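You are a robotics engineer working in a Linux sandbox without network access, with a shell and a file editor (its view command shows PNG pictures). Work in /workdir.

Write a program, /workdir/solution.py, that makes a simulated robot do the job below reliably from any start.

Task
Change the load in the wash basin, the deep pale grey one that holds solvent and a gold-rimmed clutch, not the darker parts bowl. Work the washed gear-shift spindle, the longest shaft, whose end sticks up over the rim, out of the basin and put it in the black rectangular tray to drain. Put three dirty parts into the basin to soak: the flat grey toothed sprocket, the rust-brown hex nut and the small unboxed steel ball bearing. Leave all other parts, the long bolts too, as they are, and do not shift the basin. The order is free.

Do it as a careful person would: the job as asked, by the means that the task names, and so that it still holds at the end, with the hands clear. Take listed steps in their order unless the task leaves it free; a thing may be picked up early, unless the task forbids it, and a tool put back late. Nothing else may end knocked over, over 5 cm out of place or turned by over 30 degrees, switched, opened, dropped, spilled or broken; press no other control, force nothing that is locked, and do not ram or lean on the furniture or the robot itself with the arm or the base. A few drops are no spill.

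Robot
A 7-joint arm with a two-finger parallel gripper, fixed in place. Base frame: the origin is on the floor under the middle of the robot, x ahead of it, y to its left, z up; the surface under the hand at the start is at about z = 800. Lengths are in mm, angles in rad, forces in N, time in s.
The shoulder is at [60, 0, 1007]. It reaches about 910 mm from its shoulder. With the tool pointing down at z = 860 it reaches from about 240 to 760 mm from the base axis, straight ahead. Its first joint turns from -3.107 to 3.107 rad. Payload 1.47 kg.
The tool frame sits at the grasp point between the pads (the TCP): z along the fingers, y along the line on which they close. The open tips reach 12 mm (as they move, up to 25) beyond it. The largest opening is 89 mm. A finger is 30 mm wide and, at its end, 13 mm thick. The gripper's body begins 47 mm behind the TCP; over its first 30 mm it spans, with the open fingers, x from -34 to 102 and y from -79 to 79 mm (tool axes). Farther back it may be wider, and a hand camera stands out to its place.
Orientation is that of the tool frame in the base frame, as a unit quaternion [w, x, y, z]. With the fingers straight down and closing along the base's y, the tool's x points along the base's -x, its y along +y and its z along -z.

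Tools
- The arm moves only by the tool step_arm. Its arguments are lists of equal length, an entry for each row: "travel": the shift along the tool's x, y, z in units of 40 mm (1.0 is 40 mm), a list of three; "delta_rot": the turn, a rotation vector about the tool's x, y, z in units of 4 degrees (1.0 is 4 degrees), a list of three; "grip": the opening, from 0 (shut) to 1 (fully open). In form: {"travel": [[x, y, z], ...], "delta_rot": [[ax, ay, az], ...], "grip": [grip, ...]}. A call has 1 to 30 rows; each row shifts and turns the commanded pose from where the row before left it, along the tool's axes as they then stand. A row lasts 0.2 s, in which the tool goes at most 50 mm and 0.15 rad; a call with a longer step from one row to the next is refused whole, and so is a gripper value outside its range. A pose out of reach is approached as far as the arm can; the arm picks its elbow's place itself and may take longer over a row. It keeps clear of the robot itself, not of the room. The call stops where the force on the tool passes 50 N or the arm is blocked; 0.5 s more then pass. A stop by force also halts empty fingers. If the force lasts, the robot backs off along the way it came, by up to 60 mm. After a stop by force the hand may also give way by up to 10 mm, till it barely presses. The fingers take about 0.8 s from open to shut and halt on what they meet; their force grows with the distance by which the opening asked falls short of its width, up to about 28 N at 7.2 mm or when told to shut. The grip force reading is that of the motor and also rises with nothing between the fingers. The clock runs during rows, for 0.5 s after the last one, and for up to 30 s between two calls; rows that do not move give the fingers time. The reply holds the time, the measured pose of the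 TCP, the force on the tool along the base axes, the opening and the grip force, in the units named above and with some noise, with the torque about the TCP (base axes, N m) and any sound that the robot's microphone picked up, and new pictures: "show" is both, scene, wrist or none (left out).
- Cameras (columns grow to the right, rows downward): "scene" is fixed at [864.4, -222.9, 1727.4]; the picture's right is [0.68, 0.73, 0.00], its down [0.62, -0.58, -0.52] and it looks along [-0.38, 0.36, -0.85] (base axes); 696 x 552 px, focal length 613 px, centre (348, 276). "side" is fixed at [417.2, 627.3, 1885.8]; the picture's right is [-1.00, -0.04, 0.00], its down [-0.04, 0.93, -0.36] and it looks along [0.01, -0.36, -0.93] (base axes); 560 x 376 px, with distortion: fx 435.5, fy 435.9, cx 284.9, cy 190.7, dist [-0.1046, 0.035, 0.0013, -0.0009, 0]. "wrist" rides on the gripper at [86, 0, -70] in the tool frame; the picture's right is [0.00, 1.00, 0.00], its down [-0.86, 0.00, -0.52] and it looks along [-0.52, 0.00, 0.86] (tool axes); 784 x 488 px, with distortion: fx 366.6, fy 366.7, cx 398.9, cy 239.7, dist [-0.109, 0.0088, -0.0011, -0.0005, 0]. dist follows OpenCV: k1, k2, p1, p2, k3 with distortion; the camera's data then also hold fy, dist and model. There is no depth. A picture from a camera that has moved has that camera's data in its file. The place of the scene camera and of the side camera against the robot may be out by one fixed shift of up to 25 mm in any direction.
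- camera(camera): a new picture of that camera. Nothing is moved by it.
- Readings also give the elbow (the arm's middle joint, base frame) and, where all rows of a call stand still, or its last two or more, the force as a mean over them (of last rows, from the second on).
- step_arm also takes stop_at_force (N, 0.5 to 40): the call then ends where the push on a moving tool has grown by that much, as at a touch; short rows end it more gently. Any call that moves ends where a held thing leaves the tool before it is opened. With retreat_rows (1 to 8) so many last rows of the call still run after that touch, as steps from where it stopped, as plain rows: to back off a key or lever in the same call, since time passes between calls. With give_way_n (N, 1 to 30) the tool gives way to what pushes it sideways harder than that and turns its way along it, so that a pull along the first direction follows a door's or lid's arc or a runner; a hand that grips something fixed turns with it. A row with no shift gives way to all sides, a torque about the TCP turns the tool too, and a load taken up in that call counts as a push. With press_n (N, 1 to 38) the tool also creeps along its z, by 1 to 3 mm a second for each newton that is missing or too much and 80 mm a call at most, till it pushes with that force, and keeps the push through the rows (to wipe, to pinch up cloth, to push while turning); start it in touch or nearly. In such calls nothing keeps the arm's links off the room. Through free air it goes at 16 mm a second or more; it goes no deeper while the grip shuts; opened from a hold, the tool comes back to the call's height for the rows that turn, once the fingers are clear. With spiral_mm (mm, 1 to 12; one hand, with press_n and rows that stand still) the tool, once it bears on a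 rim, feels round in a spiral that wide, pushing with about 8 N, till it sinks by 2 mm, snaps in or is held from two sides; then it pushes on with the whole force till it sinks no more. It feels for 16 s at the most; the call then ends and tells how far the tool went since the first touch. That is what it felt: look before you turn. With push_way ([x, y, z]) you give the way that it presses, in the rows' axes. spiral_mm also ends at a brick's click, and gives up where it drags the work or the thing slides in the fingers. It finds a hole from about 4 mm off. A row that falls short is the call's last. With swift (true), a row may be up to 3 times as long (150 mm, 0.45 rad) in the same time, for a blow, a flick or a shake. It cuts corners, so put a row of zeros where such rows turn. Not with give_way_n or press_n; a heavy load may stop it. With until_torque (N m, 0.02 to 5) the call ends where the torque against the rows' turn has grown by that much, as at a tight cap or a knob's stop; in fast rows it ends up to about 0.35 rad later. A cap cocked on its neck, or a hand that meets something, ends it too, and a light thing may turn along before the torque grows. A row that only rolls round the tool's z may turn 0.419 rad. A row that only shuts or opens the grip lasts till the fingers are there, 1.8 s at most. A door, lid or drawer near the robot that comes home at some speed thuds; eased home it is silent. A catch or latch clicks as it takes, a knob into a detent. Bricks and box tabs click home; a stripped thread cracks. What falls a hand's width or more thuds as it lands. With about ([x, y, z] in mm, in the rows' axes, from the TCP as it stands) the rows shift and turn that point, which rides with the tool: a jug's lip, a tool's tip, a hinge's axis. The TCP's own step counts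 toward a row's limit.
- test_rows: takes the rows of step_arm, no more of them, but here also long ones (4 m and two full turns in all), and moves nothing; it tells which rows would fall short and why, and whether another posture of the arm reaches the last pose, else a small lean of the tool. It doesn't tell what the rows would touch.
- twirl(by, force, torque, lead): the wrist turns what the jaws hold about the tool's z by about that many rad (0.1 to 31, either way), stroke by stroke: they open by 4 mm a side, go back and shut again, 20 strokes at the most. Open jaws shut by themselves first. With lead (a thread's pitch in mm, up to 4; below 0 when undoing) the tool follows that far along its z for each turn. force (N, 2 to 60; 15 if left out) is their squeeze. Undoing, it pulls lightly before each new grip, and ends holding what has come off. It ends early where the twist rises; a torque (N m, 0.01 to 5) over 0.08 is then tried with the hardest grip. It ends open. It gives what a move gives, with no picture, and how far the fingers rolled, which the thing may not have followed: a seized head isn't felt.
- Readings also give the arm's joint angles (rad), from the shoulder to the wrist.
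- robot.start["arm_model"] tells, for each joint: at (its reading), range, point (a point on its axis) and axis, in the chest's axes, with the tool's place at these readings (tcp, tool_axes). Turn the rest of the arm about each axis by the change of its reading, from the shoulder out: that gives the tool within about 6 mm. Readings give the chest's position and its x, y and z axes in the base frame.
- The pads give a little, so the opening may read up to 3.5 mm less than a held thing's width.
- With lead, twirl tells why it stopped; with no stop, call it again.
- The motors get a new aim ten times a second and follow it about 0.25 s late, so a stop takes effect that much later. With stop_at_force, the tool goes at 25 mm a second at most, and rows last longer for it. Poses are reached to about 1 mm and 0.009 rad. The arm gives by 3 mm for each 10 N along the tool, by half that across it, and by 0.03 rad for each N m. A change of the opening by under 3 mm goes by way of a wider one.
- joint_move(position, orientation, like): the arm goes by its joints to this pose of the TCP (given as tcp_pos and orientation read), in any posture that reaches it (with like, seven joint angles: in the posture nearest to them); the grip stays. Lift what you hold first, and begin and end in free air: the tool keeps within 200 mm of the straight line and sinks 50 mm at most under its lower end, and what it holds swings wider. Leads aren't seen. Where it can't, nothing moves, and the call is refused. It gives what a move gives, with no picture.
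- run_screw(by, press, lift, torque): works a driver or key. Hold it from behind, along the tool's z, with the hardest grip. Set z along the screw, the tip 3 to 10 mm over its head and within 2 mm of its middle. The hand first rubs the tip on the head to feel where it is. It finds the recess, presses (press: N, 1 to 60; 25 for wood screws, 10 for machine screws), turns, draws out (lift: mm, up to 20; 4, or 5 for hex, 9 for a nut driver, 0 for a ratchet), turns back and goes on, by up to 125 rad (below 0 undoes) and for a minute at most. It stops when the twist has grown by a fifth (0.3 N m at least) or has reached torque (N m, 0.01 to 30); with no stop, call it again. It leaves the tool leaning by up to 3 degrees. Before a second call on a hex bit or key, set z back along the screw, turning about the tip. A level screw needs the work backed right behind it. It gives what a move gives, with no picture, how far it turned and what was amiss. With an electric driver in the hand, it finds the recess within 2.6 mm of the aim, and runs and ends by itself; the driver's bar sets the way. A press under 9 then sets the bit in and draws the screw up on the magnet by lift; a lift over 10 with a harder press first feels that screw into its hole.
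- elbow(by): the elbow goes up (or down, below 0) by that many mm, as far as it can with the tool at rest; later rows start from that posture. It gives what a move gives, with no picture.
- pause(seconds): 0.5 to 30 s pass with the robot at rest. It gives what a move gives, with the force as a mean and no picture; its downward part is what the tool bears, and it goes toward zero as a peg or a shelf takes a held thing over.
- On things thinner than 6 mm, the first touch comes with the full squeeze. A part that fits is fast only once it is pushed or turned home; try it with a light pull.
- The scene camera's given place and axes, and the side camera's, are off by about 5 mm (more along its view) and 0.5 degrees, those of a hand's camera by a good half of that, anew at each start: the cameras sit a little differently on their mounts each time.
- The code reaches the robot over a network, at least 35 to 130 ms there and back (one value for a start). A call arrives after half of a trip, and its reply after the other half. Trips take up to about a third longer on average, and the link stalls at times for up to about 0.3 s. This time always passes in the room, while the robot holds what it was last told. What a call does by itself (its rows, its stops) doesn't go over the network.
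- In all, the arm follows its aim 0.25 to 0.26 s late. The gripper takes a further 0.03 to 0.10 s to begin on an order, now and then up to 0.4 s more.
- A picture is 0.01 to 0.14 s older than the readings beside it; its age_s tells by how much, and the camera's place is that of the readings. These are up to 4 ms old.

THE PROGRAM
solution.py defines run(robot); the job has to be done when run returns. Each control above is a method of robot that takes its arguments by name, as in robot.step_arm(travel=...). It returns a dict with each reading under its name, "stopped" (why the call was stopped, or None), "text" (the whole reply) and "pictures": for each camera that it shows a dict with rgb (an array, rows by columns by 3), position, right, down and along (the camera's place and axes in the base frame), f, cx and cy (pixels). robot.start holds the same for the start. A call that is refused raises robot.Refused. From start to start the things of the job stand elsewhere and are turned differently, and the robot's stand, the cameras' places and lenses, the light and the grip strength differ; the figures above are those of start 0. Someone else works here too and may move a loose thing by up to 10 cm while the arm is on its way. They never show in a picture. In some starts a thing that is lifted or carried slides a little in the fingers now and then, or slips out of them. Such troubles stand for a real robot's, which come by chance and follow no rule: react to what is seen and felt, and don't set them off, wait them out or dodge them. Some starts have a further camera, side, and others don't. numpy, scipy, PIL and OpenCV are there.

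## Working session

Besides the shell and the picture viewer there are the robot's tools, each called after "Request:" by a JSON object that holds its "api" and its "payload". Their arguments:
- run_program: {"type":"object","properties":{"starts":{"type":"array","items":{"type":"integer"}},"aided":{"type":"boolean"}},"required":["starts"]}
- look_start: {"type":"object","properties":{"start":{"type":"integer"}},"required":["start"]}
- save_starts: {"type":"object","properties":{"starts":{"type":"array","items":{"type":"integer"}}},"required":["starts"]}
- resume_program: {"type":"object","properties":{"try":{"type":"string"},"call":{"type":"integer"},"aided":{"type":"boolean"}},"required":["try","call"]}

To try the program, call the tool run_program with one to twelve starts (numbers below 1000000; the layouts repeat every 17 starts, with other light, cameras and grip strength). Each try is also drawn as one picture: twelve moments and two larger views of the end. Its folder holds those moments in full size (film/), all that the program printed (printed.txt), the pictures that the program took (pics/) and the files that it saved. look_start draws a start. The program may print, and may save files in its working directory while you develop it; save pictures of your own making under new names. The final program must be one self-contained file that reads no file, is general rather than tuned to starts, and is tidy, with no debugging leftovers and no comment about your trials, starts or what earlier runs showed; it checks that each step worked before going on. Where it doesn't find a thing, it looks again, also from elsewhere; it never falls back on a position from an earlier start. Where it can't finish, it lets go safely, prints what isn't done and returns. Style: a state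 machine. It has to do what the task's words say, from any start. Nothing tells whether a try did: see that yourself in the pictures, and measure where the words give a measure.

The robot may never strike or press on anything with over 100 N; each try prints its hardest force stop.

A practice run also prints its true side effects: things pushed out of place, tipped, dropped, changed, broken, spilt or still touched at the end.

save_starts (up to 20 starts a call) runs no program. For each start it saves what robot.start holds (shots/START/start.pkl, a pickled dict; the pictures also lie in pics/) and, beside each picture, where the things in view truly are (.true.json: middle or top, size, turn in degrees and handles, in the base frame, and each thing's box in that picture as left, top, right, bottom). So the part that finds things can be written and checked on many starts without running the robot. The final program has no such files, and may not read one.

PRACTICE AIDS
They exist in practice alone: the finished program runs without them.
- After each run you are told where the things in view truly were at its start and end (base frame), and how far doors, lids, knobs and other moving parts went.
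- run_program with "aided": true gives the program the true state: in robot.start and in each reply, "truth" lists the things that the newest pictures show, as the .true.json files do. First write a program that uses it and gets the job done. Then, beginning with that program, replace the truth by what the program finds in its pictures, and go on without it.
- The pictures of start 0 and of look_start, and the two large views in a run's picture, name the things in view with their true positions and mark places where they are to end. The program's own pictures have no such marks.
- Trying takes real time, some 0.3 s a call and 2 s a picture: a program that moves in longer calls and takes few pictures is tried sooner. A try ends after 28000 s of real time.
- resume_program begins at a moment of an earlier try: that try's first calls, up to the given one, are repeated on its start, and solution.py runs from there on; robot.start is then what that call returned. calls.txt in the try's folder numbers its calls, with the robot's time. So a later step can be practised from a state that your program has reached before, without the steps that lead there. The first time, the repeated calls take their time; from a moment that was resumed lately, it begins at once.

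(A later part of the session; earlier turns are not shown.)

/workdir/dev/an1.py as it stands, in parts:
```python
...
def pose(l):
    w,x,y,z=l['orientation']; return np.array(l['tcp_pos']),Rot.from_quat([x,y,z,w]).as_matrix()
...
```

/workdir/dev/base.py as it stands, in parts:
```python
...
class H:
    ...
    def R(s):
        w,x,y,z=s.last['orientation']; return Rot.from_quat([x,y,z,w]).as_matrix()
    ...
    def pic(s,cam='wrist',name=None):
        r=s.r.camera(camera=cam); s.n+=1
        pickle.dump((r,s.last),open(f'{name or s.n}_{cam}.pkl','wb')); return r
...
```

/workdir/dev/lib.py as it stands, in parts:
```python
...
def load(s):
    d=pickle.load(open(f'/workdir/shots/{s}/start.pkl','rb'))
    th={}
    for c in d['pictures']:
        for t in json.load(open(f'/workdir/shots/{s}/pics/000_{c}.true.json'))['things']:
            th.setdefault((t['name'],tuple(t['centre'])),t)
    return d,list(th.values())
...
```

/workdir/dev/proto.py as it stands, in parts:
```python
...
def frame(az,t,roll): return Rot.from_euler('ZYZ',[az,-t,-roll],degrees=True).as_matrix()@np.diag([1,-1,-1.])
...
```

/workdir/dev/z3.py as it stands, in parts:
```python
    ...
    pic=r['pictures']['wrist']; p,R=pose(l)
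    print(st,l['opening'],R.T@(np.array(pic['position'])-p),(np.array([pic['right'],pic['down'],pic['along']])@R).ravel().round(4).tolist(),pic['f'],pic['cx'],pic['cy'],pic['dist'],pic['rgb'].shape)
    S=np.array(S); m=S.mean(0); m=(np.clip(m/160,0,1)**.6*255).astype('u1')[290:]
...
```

```bash
mkdir -p /workdir/dev/src && cd /workdir/dev && cat > src/a_core.py <<'E'
"""Change the load of the wash basin: spindle out into the tray, three dirty parts in.

Lengths are in mm and angles in degrees unless a name says otherwise; places are in the base frame.
"""
import itertools
from dataclasses import dataclass

import cv2
import numpy as np
from scipy import ndimage
from scipy.spatial.transform import Rotation

UP = np.array([0.0, 0.0, 1.0])
BENCH = 800.0


# ---------------------------------------------------------------- geometry

def unit(v):
    return v / np.maximum(np.linalg.norm(v, axis=-1, keepdims=True), 1e-9)


def dot(a, b):
    return np.sum(a * b, axis=-1)


def heading(degrees):
    """The level unit vector of a compass direction."""
    a = np.radians(degrees)
    return np.stack([np.cos(a), np.sin(a), np.zeros_like(a)], -1)


def turned(rotation_vectors):
    return Rotation.from_rotvec(rotation_vectors, degrees=True).as_matrix()


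def placed(points, origin, axes):
    """Points of a body in the base frame, for one pose or for many."""
    return origin[..., None, :] + points @ np.swapaxes(axes, -1, -2)


def segment(a, b, step):
    return np.linspace(a, b, int(np.linalg.norm(np.subtract(b, a)) / step) + 2)


def circle(radius, height=0.0, count=60):
    """Points and tangents of a level circle round the origin."""
    angles = np.arange(count) * 360 / count
    return radius * heading(angles) + height * UP, heading(angles + 90)


def joined(*outlines):
    return tuple(np.vstack(part) for part in zip(*outlines))


def minimise(cost, guess, spread, rounds=14, count=120):
    """Cross-entropy search. cost takes a row for each candidate; gives the best row and its cost."""
    random = np.random.default_rng(0)
    best = mean = np.array(guess, float)
    cover = np.diag(np.square(np.array(spread, float)))
    for _ in range(rounds):
        tried = random.multivariate_normal(mean, cover, count, method="eigh")
        tried[0] = best
        costs = cost(tried)
        elite = tried[np.argsort(costs)[:count // 7]]
        best, mean = elite[0], elite.mean(0)
        cover = 0.75 * np.cov(elite.T) + 0.25 * cover
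    return best, float(costs.min())


# ---------------------------------------------------------------- pictures

def edge_field(grey, thin):
    """Edge directions as doubled-angle vectors, of nearly unit length on any clear edge."""
    smooth = cv2.GaussianBlur(np.sqrt(grey + 10), (0, 0), 0.8)
    gx, gy = cv2.Sobel(smooth, cv2.CV_32F, 1, 0) / 8, cv2.Sobel(smooth, cv2.CV_32F, 0, 1) / 8
    size = np.hypot(gx, gy) + 1e-6
    weight = size ** 2 / (size ** 2 + 0.12 ** 2)
    if thin:
        v, u = np.indices(grey.shape, np.float32)
        ahead, behind = (cv2.remap(size, u + k * gx / size, v + k * gy / size, cv2.INTER_LINEAR)
                         for k in (1, -1))
        weight *= np.clip(1 + 4 * (size - np.maximum(ahead, behind)) / size, 0, 1)
    return np.dstack([gx * gx - gy * gy, 2 * gx * gy]) * (weight / size ** 2)[..., None]


class View:
    """A picture with its camera. offset corrects the camera's place, along its own axes."""

    def __init__(self, picture, offset=np.zeros(3)):
        self.rgb = np.asarray(picture["rgb"], np.float32)
        self.grey = self.rgb.mean(2)
        self.axes = np.array([picture["right"], picture["down"], picture["along"]], float)
        self.eye = np.array(picture["position"], float) + offset @ self.axes
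        self.lens = np.array([[picture["f"], 0, picture["cx"]],
                              [0, picture.get("fy", picture["f"]), picture["cy"]], [0, 0, 1.0]])
        self.dist = np.array(picture.get("dist", np.zeros(5)), float)
        self.clear = np.ones(self.grey.shape, np.float32)
        self.blurred = {}

    def pixels(self, points):
        local = ((points - self.eye) @ self.axes.T).astype(np.float32)
        depth = np.maximum(local[..., 2], 1)
        x, y = np.clip(local[..., 0] / depth, -1.7, 1.7), np.clip(local[..., 1] / depth, -1.7, 1.7)
        k1, k2, p1, p2, k3 = self.dist.tolist()
        r = x * x + y * y
        gain = np.maximum(1 + r * (k1 + r * (k2 + r * k3)), 0.7)
        u = x * gain + 2 * p1 * x * y + p2 * (r + 2 * x * x)
        v = y * gain + 2 * p2 * x * y + p1 * (r + 2 * y * y)
        (fx, _, cx), (_, fy, cy) = self.lens[:2].tolist()
        return np.stack([fx * u + cx, fy * v + cy], -1)

    def rays(self, pixels):
        flat = cv2.undistortPoints(np.array(pixels, float).reshape(-1, 1, 2), self.lens, self.dist)
        return unit(np.insert(flat[:, 0], 2, 1, axis=1) @ self.axes)

    def read(self, layer, points):
        """A layer of the picture at points in space (an array of rows of them); 0 outside it."""
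        return cv2.remap(layer, self.pixels(points), None, cv2.INTER_LINEAR)

    def hide(self, points):
        """Disregards the part of the picture that a body with these corners covers."""
        hull = cv2.convexHull(self.pixels(points).round().astype(np.int32))
        cv2.fillConvexPoly(self.clear, hull, 0)
        cv2.polylines(self.clear, [hull], True, 0, 9)

    def support(self, points, tangents, blur):
        """For each point of an outline, how well an edge of the picture runs along it (-1 to 1)."""
        if blur not in self.blurred:
            field = edge_field(self.grey, thin=True) * self.clear[..., None]
            self.blurred[blur] = cv2.GaussianBlur(field, (0, 0), blur) * (0.8 + 0.9 * blur)
        here = self.pixels(points)
        a, b = np.moveaxis(unit(self.pixels(points + tangents) - here), -1, 0)
        field = cv2.remap(self.blurred[blur], here, None, cv2.INTER_LINEAR)
        return np.clip(field[..., 0] * (b * b - a * a) - 2 * field[..., 1] * a * b, -1, 1)


class Chart:
    """A square, level grid of places round a centre, to look at pictures from straight above."""

    def __init__(self, centre, half, step):
        self.step = step
        ticks = np.arange(-round(half / step), round(half / step) + 1) * step
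        x, y = np.meshgrid(ticks, ticks)
        self.places = np.stack([x, y, np.zeros_like(x)], -1) + centre

    def at(self, layer, points, outside=0.0):
        """A layer of the chart under points (an array of rows of them)."""
        cells = ((points - self.places[0, 0])[..., :2] / self.step).astype(np.float32)
        return cv2.remap(layer.astype(np.float32), cells, None, cv2.INTER_LINEAR, borderValue=outside)

    def peaks(self, score, apart, count):
        """The places and values of the highest local peaks of a layer."""
        rows, columns = np.nonzero(score == ndimage.maximum_filter(score, int(apart / self.step)))
        order = np.argsort(-score[rows, columns])[:count]
        return [(self.places[r, c], score[r, c]) for r, c in zip(rows[order], columns[order])]

    def edges(self, view):
        field = edge_field(view.read(view.grey, self.places), thin=False)
        return field * cv2.erode(view.read(view.clear, self.places), np.ones((5, 5)))[..., None]

    def match(self, field, outline, blur):
        """How well an edge field follows a level outline centred on each place."""
        points, tangents = outline
        reach = int((np.abs(points[:, :2]).max() + 3 * blur) / self.step) + 2
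        columns, rows = (points[:, :2] / self.step + reach).round().astype(int).T
        a, b = tangents[:, 0], tangents[:, 1]
        score = 0
        for channel, weights in enumerate((b * b - a * a, -2 * a * b)):
            kernel = np.zeros((2 * reach + 1,) * 2, np.float32)
            np.add.at(kernel, (rows, columns), weights / len(points))
            kernel = cv2.GaussianBlur(kernel, (0, 0), blur / self.step)
            score += cv2.filter2D(field[..., channel], -1, kernel, borderType=cv2.BORDER_CONSTANT)
        return score


def fit_outline(views, outline, guess, spread, blurs=(2.5, 1.0)):
    """Fits the parameters of outline(parameters, view) to the edges of the views."""
    for blur in blurs:
        def cost(rows):
            return -np.mean([view.support(*outline(rows, view), blur).mean(-1) for view in views], 0)
        guess, misfit = minimise(cost, guess, spread)
        spread = np.multiply(spread, 0.35)
    return guess, -misfit
E
cat > cal2.py <<'E'
import sys; sys.path.insert(0,'src')
from a_core import *
import pickle,glob
from an1 import pose
cal=pickle.load(open('cal.pkl','rb'))
V={};V0={}
for st,(x,m) in cal.items():
    S=[];Ms=[]
    for f in sorted(glob.glob(f'../runs/{st}/0[0-5]*wrist.pkl')):
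        r,l=pickle.load(open(f,'rb')); pic=r['pictures']['wrist']; p,R=pose(l)
        if l['opening']>85: S.append(pic['rgb']); Ms.append((R.T@(pic['position']-p),np.array([pic['right'],pic['down'],pic['along']])@R))
    pos=np.mean([a for a,b in Ms],0); ax=np.mean([b for a,b in Ms],0)
    d=dict(pic,rgb=np.mean(S,0),position=pos,right=ax[0],down=ax[1],along=ax[2]); V0[st]=View(d)
    ax2=Rotation.from_rotvec(x[3:]/300).as_matrix()@ax
    V[st]=View(dict(d,position=pos+x[:3]@ax,right=ax2[0],down=ax2[1],along=ax2[2]))
def model(q):
    a,b,c,d,e=q
    L=[((15,51+a,11),(15,51+a,-6)),((15,47,12+b),(15,50.5,12+b)),((12,44.5+c,12),(-12,44.5+c,12)),((-15,44.5+d,8),(-15,44.5+d,-22)),((15,57.5+e,-2),(15,57.5+e,-16))]
    P=[];T=[]
    for s in (1,-1):
        for A,B in L:
            p=np.linspace(A,B,12)*[1,s,1]; P.append(p); T.append(np.tile(unit(p[-1]-p[0]),(12,1)))
    return np.vstack(P),np.vstack(T)
def cost(rows):
    P,T=map(np.array,zip(*[model(q) for q in rows])); return -np.mean([v.support(P,T,2.).mean(-1) for v in V.values()],0)
q,c=minimise(cost,np.zeros(5),[1,1,1,1,2]); print(q,c)
P,T=model(q); ims=[]
for st,v in V0.items():
    o,s=fit_outline([v],lambda r,v:(P-(r@v.axes)[:,None],T),[0,0,0],[4,4,4],(6,2.5,1))
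    x=cal[st][0]; # effective truth at 200 mm
    print(st,o.round(2),round(s,2),x[:3].round(2),'diff at 200',(Rotation.from_rotvec(x[3:]/300).apply(np.array([0,0,200])-x[:3])-(np.array([0,0,200])-o)).round(2))
    im=cv2.resize(v.rgb[290:,100:700].astype('u1'),None,fx=1.6,fy=1.6)
    for u in v.pixels(P-o@v.axes): cv2.circle(im,(int((u[0]-100+.5)*1.6),int((u[1]-290+.5)*1.6)),1,(0,0,255),-1)
    ims.append(im)
cv2.imwrite('a.png',np.vstack([np.hstack(ims[i:i+2]) for i in range(0,4,2)]))
E
python cal2.py
```

```text
[ 0.7  -2.44  0.95 -0.01 -5.31] -0.5340440273284912
004_start0 [-0.41 -1.07 -3.54] 0.66 [-0.31 -0.13 -2.24] diff at 200 [-0.11 -0.03 -1.3 ]
005_start1 [-1.38  1.27  1.  ] 0.64 [-2.16  1.83  0.86] diff at 200 [0.08 0.16 0.15]
005_start3 [-2.1  -1.67 -0.7 ] 0.39 [-3.51 -1.25  4.82] diff at 200 [ 1.75 -1.15 -5.52]
005_start4 [0.39 3.06 1.34] 0.67 [-0.06  3.42 -0.76] diff at 200 [-0.23  0.34  2.11]
005_start9 [ 0.04  0.5  -3.95] 0.73 [ 0.39  1.06 -4.3 ] diff at 200 [-0.2   0.4   0.35]
005_start11 [ 0.5  -1.   -8.55] 0.72 [ 1.87 -1.22 -8.04] diff at 200 [ 0.17  0.6  -0.51]
005_start12 [-0.77  0.84 -5.48] 0.56 [-0.33  2.69 -5.75] diff at 200 [0.54 0.44 0.29]
005_start13 [-1.55  3.68  1.55] 0.69 [-1.58  3.35  2.1 ] diff at 200 [ 0.02 -0.1  -0.56]
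005_start15 [ 1.6   0.73 -1.66] 0.7 [ 1.37  0.46 -2.49] diff at 200 [-0.37 -0.03  0.82]
```

View /workdir/dev/a.png

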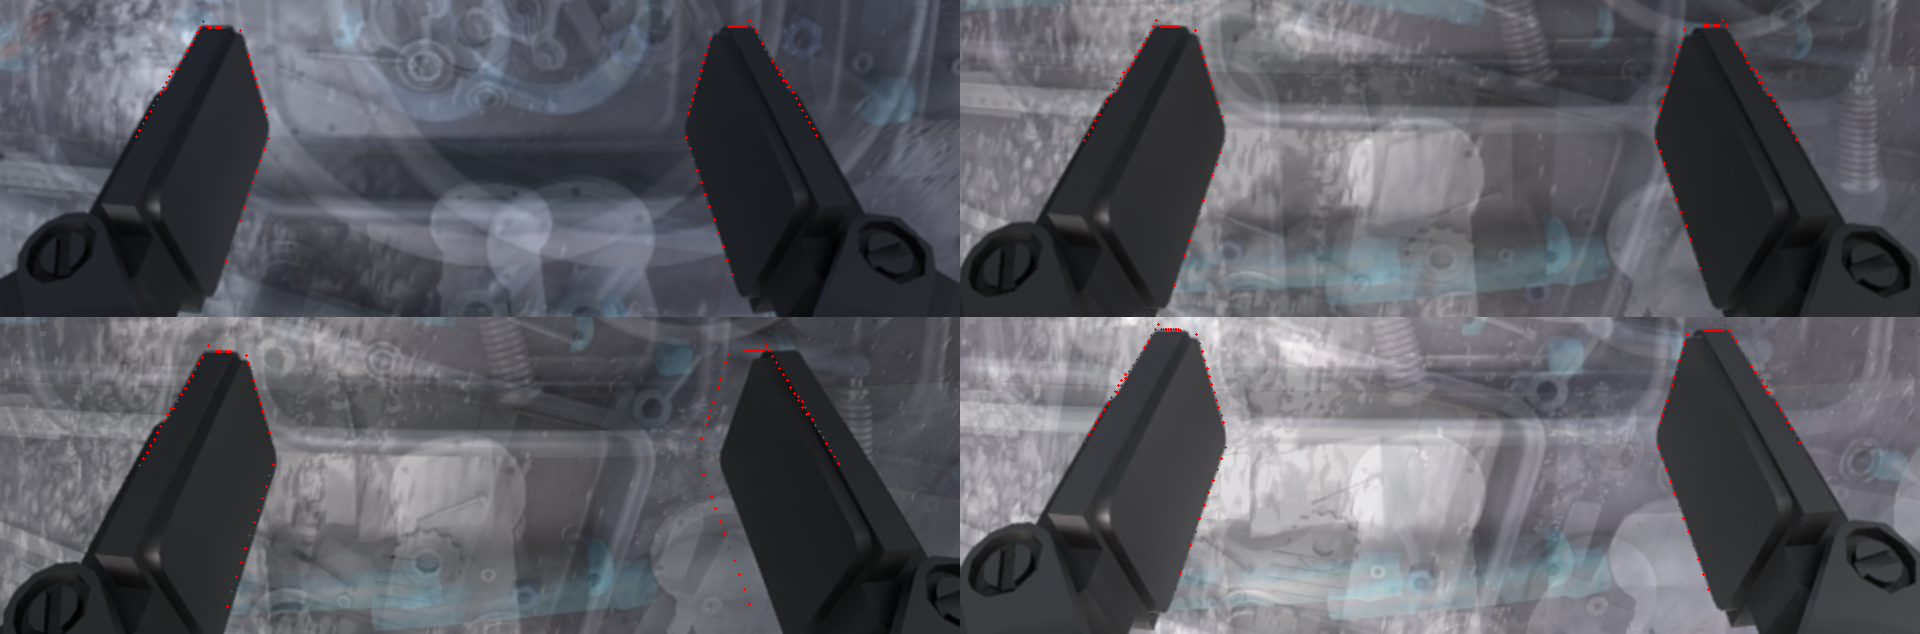

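```bash
cd /workdir/dev && cat > cal3.py <<'E'
exec(open('cal2.py').read().split('def model')[0])
def rim(V5):
    P=np.vstack([np.linspace(a,b,12)[1:-1] for a,b in zip(V5,V5[1:])]); T=np.repeat(unit(np.diff(V5,axis=0)),10,0)
    return np.vstack([P,P*[1,-1,1]]),np.vstack([T,-T*[1,-1,1]])
def contrast(v,P,T,gap):
    if not hasattr(v,'lg'): v.lg=cv2.GaussianBlur(np.log(v.grey+8),(0,0),1)
    here=v.pixels(P); n=unit(v.pixels(P+T)-here)[...,::-1]*np.float32([-1,1])
    a,b=(cv2.remap(v.lg,here+k*n,None,cv2.INTER_LINEAR,borderMode=cv2.BORDER_REPLICATE) for k in (gap,-gap))
    return np.tanh(a-b).mean(-1)
def verts(q): return np.array([(15,52+q[0],-18),(15,52+q[1],9.6+q[2]),(15,46+q[3],9.6+q[2]),(-15,44.5+q[4],9.6+q[5]),(-15,44.5+q[6],-22)])
def cost(rows):
    P,T=map(np.array,zip(*[rim(verts(q)) for q in rows])); return -np.mean([contrast(v,P,T,3) for v in V.values()],0)
q,c=minimise(cost,np.zeros(7),np.ones(7)*.7); print(verts(q).round(1),c)
for it in range(2):
  P,T=rim(verts(q)); ims=[]; O={}
  for st,v in V0.items():
    o=np.zeros(3)
    for gap,sp in ((16,4),(6,2),(2,.7)): o,s=minimise(lambda r:-contrast(v,P-(r@v.axes)[:,None],T,gap),o,[sp]*3)
    x=cal[st][0]; O[st]=o
    print(st,o.round(2),round(s,2),x[:3].round(2),'diff at 200',(Rotation.from_rotvec(x[3:]/300).apply(np.array([0,0,200])-x[:3])-(np.array([0,0,200])-o)).round(2))
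    im=cv2.resize(v.rgb[290:,100:700].astype('u1'),None,fx=1.6,fy=1.6)
    for u in v.pixels(P-o@v.axes): cv2.circle(im,(int((u[0]-100+.5)*1.6),int((u[1]-290+.5)*1.6)),1,(0,0,255),-1)
    ims.append(im)
  def cost(rows):
    P,T=map(np.array,zip(*[rim(verts(q)) for q in rows])); return -np.mean([contrast(v,P-O[k]@v.axes,T,2) for k,v in V0.items()],0)
  q,c=minimise(cost,q,np.ones(7)*.3); print(verts(q).round(1),c)
cv2.imwrite('a.png',np.vstack([np.hstack(ims[i:i+2]) for i in range(0,4,2)]))
E
python cal3.py
```

```text
[[ 15.   52.9 -18. ]
 [ 15.   51.2   9.3]
 [ 15.   44.4   9.3]
 [-15.   44.6  10.6]
 [-15.   44.5 -22. ]] -0.6102265119552612
004_start0 [-0.41 -0.88 -3.45] -0.59 [-0.31 -0.13 -2.24] diff at 200 [-0.11  0.16 -1.22]
005_start1 [-1.39  1.1   0.86] -0.6 [-2.16  1.83  0.86] diff at 200 [ 0.07 -0.01  0.01]
005_start3 [-4.37 -0.65  4.76] -0.62 [-3.51 -1.25  4.82] diff at 200 [-0.51 -0.13 -0.06]
005_start4 [0.42 3.07 1.01] -0.59 [-0.06  3.42 -0.76] diff at 200 [-0.19  0.35  1.78]
005_start9 [ 0.02  0.51 -3.88] -0.59 [ 0.39  1.06 -4.3 ] diff at 200 [-0.22  0.41  0.42]
005_start11 [ 0.51 -0.78 -8.32] -0.62 [ 1.87 -1.22 -8.04] diff at 200 [ 0.18  0.83 -0.28]
005_start12 [-0.72  1.18 -5.73] -0.6 [-0.33  2.69 -5.75] diff at 200 [0.59 0.78 0.04]
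005_start13 [-1.54  3.71  1.27] -0.58 [-1.58  3.35  2.1 ] diff at 200 [ 0.02 -0.07 -0.84]
005_start15 [ 1.56  0.82 -1.81] -0.61 [ 1.37  0.46 -2.49] diff at 200 [-0.41  0.06  0.67]
[[ 15.   52.9 -18. ]
 [ 15.   51.2   9.3]
 [ 15.   44.4   9.3]
 [-15.   44.6  10.6]
 [-15.   44.5 -22. ]] -0.6016139388084412
004_start0 [-0.41 -0.88 -3.45] -0.59 [-0.31 -0.13 -2.24] diff at 200 [-0.11  0.16 -1.22]
005_start1 [-1.39  1.1   0.86] -0.6 [-2.16  1.83  0.86] diff at 200 [ 0.07 -0.01  0.01]
005_start3 [-4.37 -0.65  4.76] -0.62 [-3.51 -1.25  4.82] diff at 200 [-0.51 -0.13 -0.06]
005_start4 [0.42 3.07 1.01] -0.59 [-0.06  3.42 -0.76] diff at 200 [-0.19  0.35  1.78]
005_start9 [ 0.02  0.51 -3.88] -0.59 [ 0.39  1.06 -4.3 ] diff at 200 [-0.22  0.41  0.42]
005_start11 [ 0.51 -0.78 -8.32] -0.62 [ 1.87 -1.22 -8.04] diff at 200 [ 0.18  0.83 -0.28]
005_start12 [-0.72  1.18 -5.73] -0.6 [-0.33  2.69 -5.75] diff at 200 [0.59 0.78 0.04]
005_start13 [-1.54  3.71  1.27] -0.58 [-1.58  3.35  2.1 ] diff at 200 [ 0.02 -0.07 -0.84]
005_start15 [ 1.56  0.82 -1.81] -0.61 [ 1.37  0.46 -2.49] diff at 200 [-0.41  0.06  0.67]
[[ 15.   52.9 -18. ]
 [ 15.   51.2   9.3]
 [ 15.   44.4   9.3]
 [-15.   44.6  10.6]
 [-15.   44.5 -22. ]] -0.6016139388084412
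```

```bash
cd /workdir/dev && cat > src/b_hand.py <<'E'


# ---------------------------------------------------------------- the hand's shape

FULL_OPENING = 89.0
CAMERA_MOUNT = np.array([86.0, 0.0, -70.0])
MIRROR = np.array([1, -1, 1])
OPEN_FINGER_PROFILE = np.array([(15, 52.9, -18), (15, 51.2, 9.3), (15, 44.4, 9.3),
                                (-15, 44.6, 10.6), (-15, 44.5, -22)])


def tip_reach(opening):
    """How far the finger tips stand beyond the TCP; they swing on 55 mm links."""
    return np.sqrt(55 ** 2 - (opening / 2 - 9) ** 2) - 30


def box_shell(xs, ys, zs, step=12):
    ticks = [np.linspace(a, b, int(np.ceil((b - a) / step)) + 1) for a, b in (xs, ys, zs)]
    grid = np.stack(np.meshgrid(*ticks, indexing="ij"), -1)
    outside = np.ones(grid.shape[:3], bool)
    outside[1:-1, 1:-1, 1:-1] = False
    return grid[outside]


def finger_shape(opening):
    """Points on the finger at +y, in the tool frame."""
    points = []
    for back in (0, 6, 13, 21, 30, 39, 48, 57, 66):
        inner, outer = max(0, back - 48), 6.5 + 0.45 * back
        points += [(x, opening / 2 + y, tip_reach(opening) - back)
                   for x in (-15, -5, 5, 15) for y in (inner, outer)]
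    return np.array(points)


def hand_shape(opening):
    """Points on the whole hand, in the tool frame."""
    side = np.vstack([finger_shape(opening), box_shell((-7, 7), (62, 79), (-62, -42)),
                      box_shell((-7, 7), (72, 86), (-88, -60))])
    body = box_shell((-23, 23), (-53, 53), (-150, -47), 14)
    body[:, 0] *= 1 + (-47 - body[:, 2]) / 160
    return np.vstack([side, side * MIRROR, body, box_shell((-57, -33), (-15, 15), (-122, -80), 15),
                      box_shell((74, 112), (-16, 16), (-100, -64), 16)])


def tool_axes(compass, lean, roll=0.0):
    """The tool leaning from straight down towards a compass direction, the camera on that side."""
    angles = np.stack(np.broadcast_arrays(compass, -lean, -roll), -1)
    return Rotation.from_euler("ZYZ", angles, degrees=True).as_matrix() * [1, -1, -1]


def camera_offset(shots):
    """How far the hand camera sits from its given place, from the open fingers' silhouettes."""
    mount = np.mean([(picture["position"] - place) @ axes for picture, place, axes in shots], 0)
    pose = {name: np.mean([picture[name] @ axes for picture, _, axes in shots], 0)
            for name in ("right", "down", "along")}
    view = View(dict(shots[0][0], position=mount, rgb=np.mean([s[0]["rgb"] for s in shots], 0), **pose))
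    light = cv2.GaussianBlur(np.log(view.grey + 8), (0, 0), 1)
    corners = OPEN_FINGER_PROFILE
    points = np.vstack([np.linspace(a, b, 12)[1:-1] for a, b in zip(corners, corners[1:])])
    tangents = np.repeat(unit(np.diff(corners, axis=0)), 10, 0)
    points, tangents = joined((points, tangents), (points * MIRROR, -tangents * MIRROR))
    offset = np.zeros(3)
    for gap, spread in ((16, 4), (6, 2), (2, 0.7)):
        def cost(rows):
            shifted = points - (rows @ view.axes)[:, None]
            here = view.pixels(shifted)
            out = gap * unit(view.pixels(shifted + tangents) - here)[..., ::-1] * np.float32([-1, 1])
            inside, outside = (cv2.remap(light, here + side, None, cv2.INTER_LINEAR,
                                         borderMode=cv2.BORDER_REPLICATE) for side in (-out, out))
            return np.tanh(inside - outside).mean(-1)
        offset, misfit = minimise(cost, offset, [spread] * 3)
    return offset if misfit < -0.3 else np.zeros(3)


def wrist_view(picture, place, axes, opening, offset):
    view = View(picture, offset)
    for side in (1, MIRROR):
        view.hide(placed(finger_shape(opening) * side, place, axes))
    return view
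E
cat > hs.py <<'E'
import sys,glob,pickle,time,os
for f in sorted(glob.glob('/workdir/dev/src/[a-d]_*.py')): exec(compile(open(f).read(),f,'exec'))
from an1 import pose,spose
np.set_printoptions(precision=2,suppress=True,linewidth=200)
RUNS=['004_start0']+[f'005_start{s}' for s in (1,3,4,9,11,12,13,15)]
class Data:
    def __init__(s,run):
        s.run=run; s.F=sorted(glob.glob(f'/workdir/runs/{run}/*wrist.pkl')); s.raw=[pickle.load(open(f,'rb')) for f in s.F]
        s.names=[os.path.basename(f)[:-10] for f in s.F]
        s.off=camera_offset([(r['pictures']['wrist'],*pose(l)) for r,l in s.raw[:4]])
    def view(s,i):
        r,l=s.raw[i]; v=wrist_view(r['pictures']['wrist'],*pose(l),l['opening'],s.off); v.T={t['name']:t for t in r['truth']}; v.name=s.names[i]; return v
    def views(s,key): return [s.view(i) for i,n in enumerate(s.names) if key in n]
def draw(v,*sets,sc=1):
    im=cv2.resize(v.rgb[...,::-1].astype('u1'),None,fx=sc,fy=sc,interpolation=cv2.INTER_CUBIC)
    for P,col in zip(sets,((0,0,255),(0,255,0),(255,255,0),(255,0,255),(0,255,255))):
        for u in v.pixels(np.reshape(P,(-1,3))): cv2.circle(im,(int((u[0]+.5)*sc),int((u[1]+.5)*sc)),1,col,-1)
    return im
def sheet(ims,cols,out='/workdir/dev/a.png'):
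    h=max(i.shape[0] for i in ims); w=max(i.shape[1] for i in ims); M=np.zeros((-(-len(ims)//cols)*h,cols*w,3),'u1')
    for k,i in enumerate(ims):
        if i.ndim==2: i=np.dstack([i]*3)
        M[k//cols*h:k//cols*h+i.shape[0],k%cols*w:k%cols*w+i.shape[1]]=np.clip(i,0,255)
    cv2.imwrite(out,M)
E
cat > t1.py <<'E'
from hs import *
D=Data('005_start12'); ims=[]
for run in ('005_start12','005_start3'):
  D=Data(run)
  v=D.views('tray')[0]; t=v.T['drain tray']; print(t)
  c=np.array(t['centre']); R=turned([0,-t['tilt'],0])
  for h in (25,-23):
    ch=Chart(np.zeros(3),190,.6); P=(ch.places+h*UP)@R.T+c
    im=v.read(v.rgb,P)[...,::-1].copy()*(.5+.5*v.read(v.clear,P))[...,None]*1.4
    for k in range(-180,181,10):
        j=int(k/.6+317); cv2.line(im,(j,310),(j,324 if k%50 else 340),(0,255,255)); cv2.line(im,(310,j),(324 if k%50 else 340,j),(0,255,255))
    ims.append(im)
  v=D.views('basin')[1]; b=np.array(v.T['wash basin']['centre']); b[2]=800
  ims.append(draw(v,b+circle(121.5,87,120)[0],b+circle(111,89,120)[0],b+circle(94,15,120)[0],sc=1.5)[:635,250:885])
sheet(ims,3)
E
python t1.py
```

```text
{'name': 'drain tray', 'centre': [514.0, 515.0, 829.0], 'size': [270.0, 350.0, 50.0], 'yaw': 177.0, 'tilt': 1, 'foot_top_z': [800.0, 857.0]}
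{'name': 'drain tray', 'centre': [492.0, 350.0, 833.0], 'size': [270.0, 350.0, 50.0], 'yaw': 180.0, 'tilt': 4, 'foot_top_z': [799.0, 866.0]}
```

View /workdir/dev/a.png

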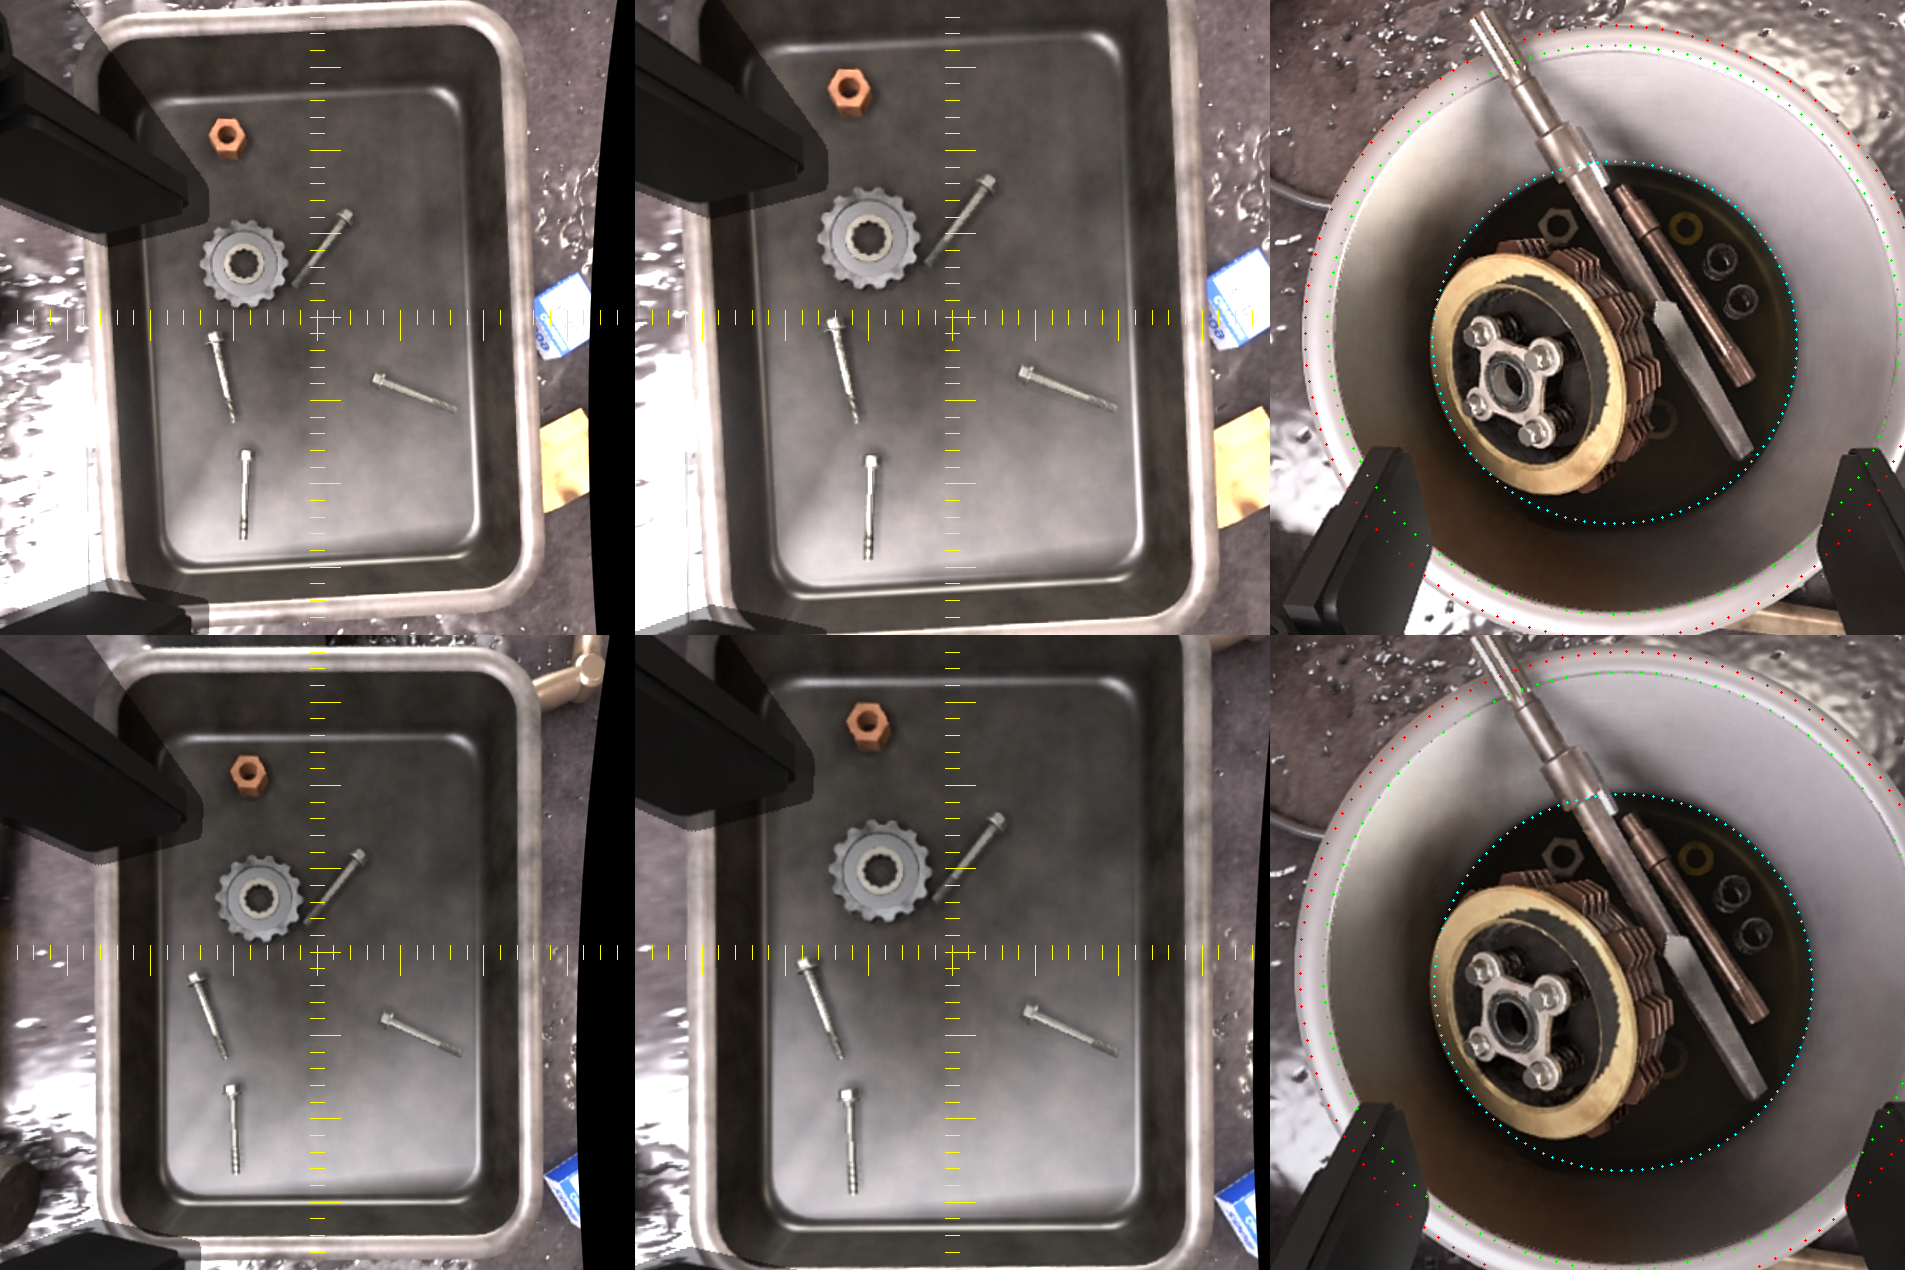

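```bash
cd /workdir/dev && cat > t2.py <<'E'
from hs import *
def rrect(a,b,r,h,step=8):
    P=[];T=[]
    for k,(sx,sy) in enumerate(((1,1),(-1,1),(-1,-1),(1,-1))):
        ang=np.linspace(0,90,5)[1:-1]+90*k; P.append(np.array([sx*(a-r),sy*(b-r),h])+r*heading(ang)); T.append(heading(ang+90))
    for s in (1,-1):
        P+= [np.linspace((s*a,r-b,h),(s*a,b-r,h),24),np.linspace((r-a,s*b,h),(a-r,s*b,h),18)]; T+=[np.tile([0,1.,0],(24,1)),np.tile([1.,0,0],(18,1))]
    return np.vstack(P),np.vstack(T)
Vs=[]
for run in RUNS[1:]:
    D=Data(run); vs=[D.view(i) for i in (2,4,5)]; t=vs[1].T['drain tray']
    Vs.append([vs,np.r_[t['centre'],0,-(3.6 if t['tilt']>2 else 1),t['yaw']-180]])
dims=[[134,182,28,23],[120,168,18,23],[114,162,15,-20]]
for it in range(3):
  for k in range(3):
    def cost(rows):
        P,T=map(np.array,zip(*[rrect(*q) for q in rows]))
        return -np.mean([v.support(P@turned(x[3:]).T+x[:3],T@turned(x[3:]).T,2.5 if it==0 else 1.).mean(-1) for vs,x in Vs for v in vs],0)
    dims[k],c=minimise(cost,dims[k],[2,2,3,2],8,60); print(k,dims[k],c)
  P,T=joined(*[rrect(*d) for d in dims[:2]])
  for e in Vs:
    x,s=fit_outline(e[0],lambda r,v:(placed(P,r[:,:3],turned(r[:,3:])),T@turned(r[:,3:]).transpose(0,2,1)),e[1],[2,2,2,1,1,1]); t=e[0][1].T['drain tray']
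    if it==2: print(x[:3]-t['centre'],x[3:],s)
    e[1]=x
Vs=[]
for run in RUNS[1:]:
    D=Data(run); vs=[D.view(i) for i in (0,3,6,7,8)]; Vs.append((vs,np.array(vs[2].T['wash basin']['centre'])-[0,0,46]))
for d in ([121.5,87],[111,89],[93,15]):
    def cost(rows):
        P,T=map(np.array,zip(*[circle(*q) for q in rows]))
        return -np.mean([v.support(P+x,T,1.).mean(-1) for vs,x in Vs for v in vs],0)
    print(minimise(cost,d,[1.5,2],8,60))
ax=unit(np.array([-.433,.418,.799])); R=Rotation.align_vectors([ax],[UP])[0].as_matrix()
for d in ([52,12],[42,12]):
    def cost(rows):
        P,T=map(np.array,zip(*[circle(*q) for q in rows]))
        return -np.mean([v.support(P@R.T+x+[-26,29,49],T@R.T,1.).mean(-1) for vs,x in Vs for v in vs],0)
    print(minimise(cost,d,[2,2],8,60))
for vs,x in Vs:
  o=[]
  for v in (vs[0],vs[2],vs[4]):
    c=v.read(v.rgb,(circle(47,12)[0]@R.T+x+[-26,29,49])[None])[0]; w=v.read(v.rgb,(circle(106,70)[0]+x)[None])[0]; w=np.median(w,0)
    f=lambda c:(c[...,1]-c[...,2])/(c.sum(-1)+30)*3
    o.append((np.percentile(f(c),[15,50,85]).round(2).tolist(),round(float(f(w)),2),w.round().tolist()))
  print(o)
E
python t2.py
```

```text
0 [128.08 181.46  39.92  21.37] -0.6270269155502319
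1 [121.3  171.94  26.68  22.43] -0.6042674779891968
2 [110.71 161.44  22.98 -21.77] -0.7322086691856384
0 [127.35 181.59  38.38  23.36] -0.534355640411377
1 [120.98 171.06  27.03  23.08] -0.6123273968696594
2 [113.45 164.01  22.93 -26.72] -0.5450610518455505
0 [127.11 181.31  37.1   23.86] -0.5623351335525513
1 [120.8  170.78  27.    23.47] -0.6268059611320496
2 [113.23 163.31  22.73 -25.88] -0.5280584692955017
[-0.03 -0.99 -1.61] [ 0.24 -3.8  -0.52] 0.617975652217865
[ 0.73 -0.07 -1.03] [ 0.   -3.86 -0.35] 0.6102103590965271
[-0.9   0.42 -1.69] [ 0.3 -3.6 -0.3] 0.5713666081428528
[-0.52 -0.46 -1.98] [ 0.09 -3.62 -0.4 ] 0.6604854464530945
[-0.94 -0.95 -1.75] [-0.52 -3.51 -0.06] 0.5672302842140198
[-2.68 -1.71 -1.92] [-0.96  0.12 -2.87] 0.5048325061798096
[ 0.67 -0.83 -1.26] [ 0.13 -3.88 -0.42] 0.6116940379142761
[ 0.51 -0.12 -1.91] [ 0.03 -3.84 -0.3 ] 0.6173549294471741
(array([121.17,  90.79]), -0.4293312132358551)
(array([107.82,  92.57]), -0.4245724678039551)
(array([94.58, 14.03]), -0.45940256118774414)
(array([53.22, 15.14]), -0.510680079460144)
(array([38.97, 14.68]), -0.5079430937767029)
[([0.2, 0.23, 0.27], -0.01, [165.0, 154.0, 155.0]), ([0.06, 0.23, 0.27], 0.01, [125.0, 114.0, 113.0]), ([0.02, 0.19, 0.25], -0.01, [148.0, 138.0, 139.0])]
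[([0.2, 0.23, 0.27], -0.01, [164.0, 154.0, 156.0]), ([0.03, 0.23, 0.27], -0.0, [116.0, 108.0, 108.0]), ([0.04, 0.21, 0.27], 0.01, [135.0, 125.0, 124.0])]
[([0.1, 0.22, 0.24], -0.01, [254.0, 248.0, 250.0]), ([-0.0, 0.06, 0.26], -0.02, [185.0, 170.0, 174.0]), ([0.02, 0.2, 0.25], -0.01, [183.0, 172.0, 174.0])]
[([0.19, 0.23, 0.27], -0.01, [196.0, 186.0, 187.0]), ([0.04, 0.23, 0.28], 0.02, [118.0, 109.0, 107.0]), ([0.05, 0.23, 0.27], -0.0, [130.0, 121.0, 122.0])]
[([0.2, 0.24, 0.28], -0.01, [178.0, 163.0, 164.0]), ([0.05, 0.22, 0.28], 0.03, [121.0, 109.0, 106.0]), ([0.04, 0.21, 0.25], -0.01, [142.0, 131.0, 133.0])]
[([0.21, 0.26, 0.29], 0.01, [204.0, 187.0, 186.0]), ([0.03, 0.23, 0.29], 0.01, [153.0, 140.0, 138.0]), ([0.05, 0.24, 0.27], 0.02, [157.0, 143.0, 140.0])]
[([0.23, 0.27, 0.3], 0.02, [197.0, 181.0, 177.0]), ([0.06, 0.26, 0.3], 0.03, [150.0, 136.0, 132.0]), ([0.06, 0.21, 0.28], 0.03, [152.0, 139.0, 135.0])]
[([0.23, 0.26, 0.29], 0.01, [198.0, 184.0, 181.0]), ([0.07, 0.26, 0.3], 0.03, [146.0, 132.0, 128.0]), ([0.06, 0.25, 0.29], 0.03, [156.0, 144.0, 139.0])]
```

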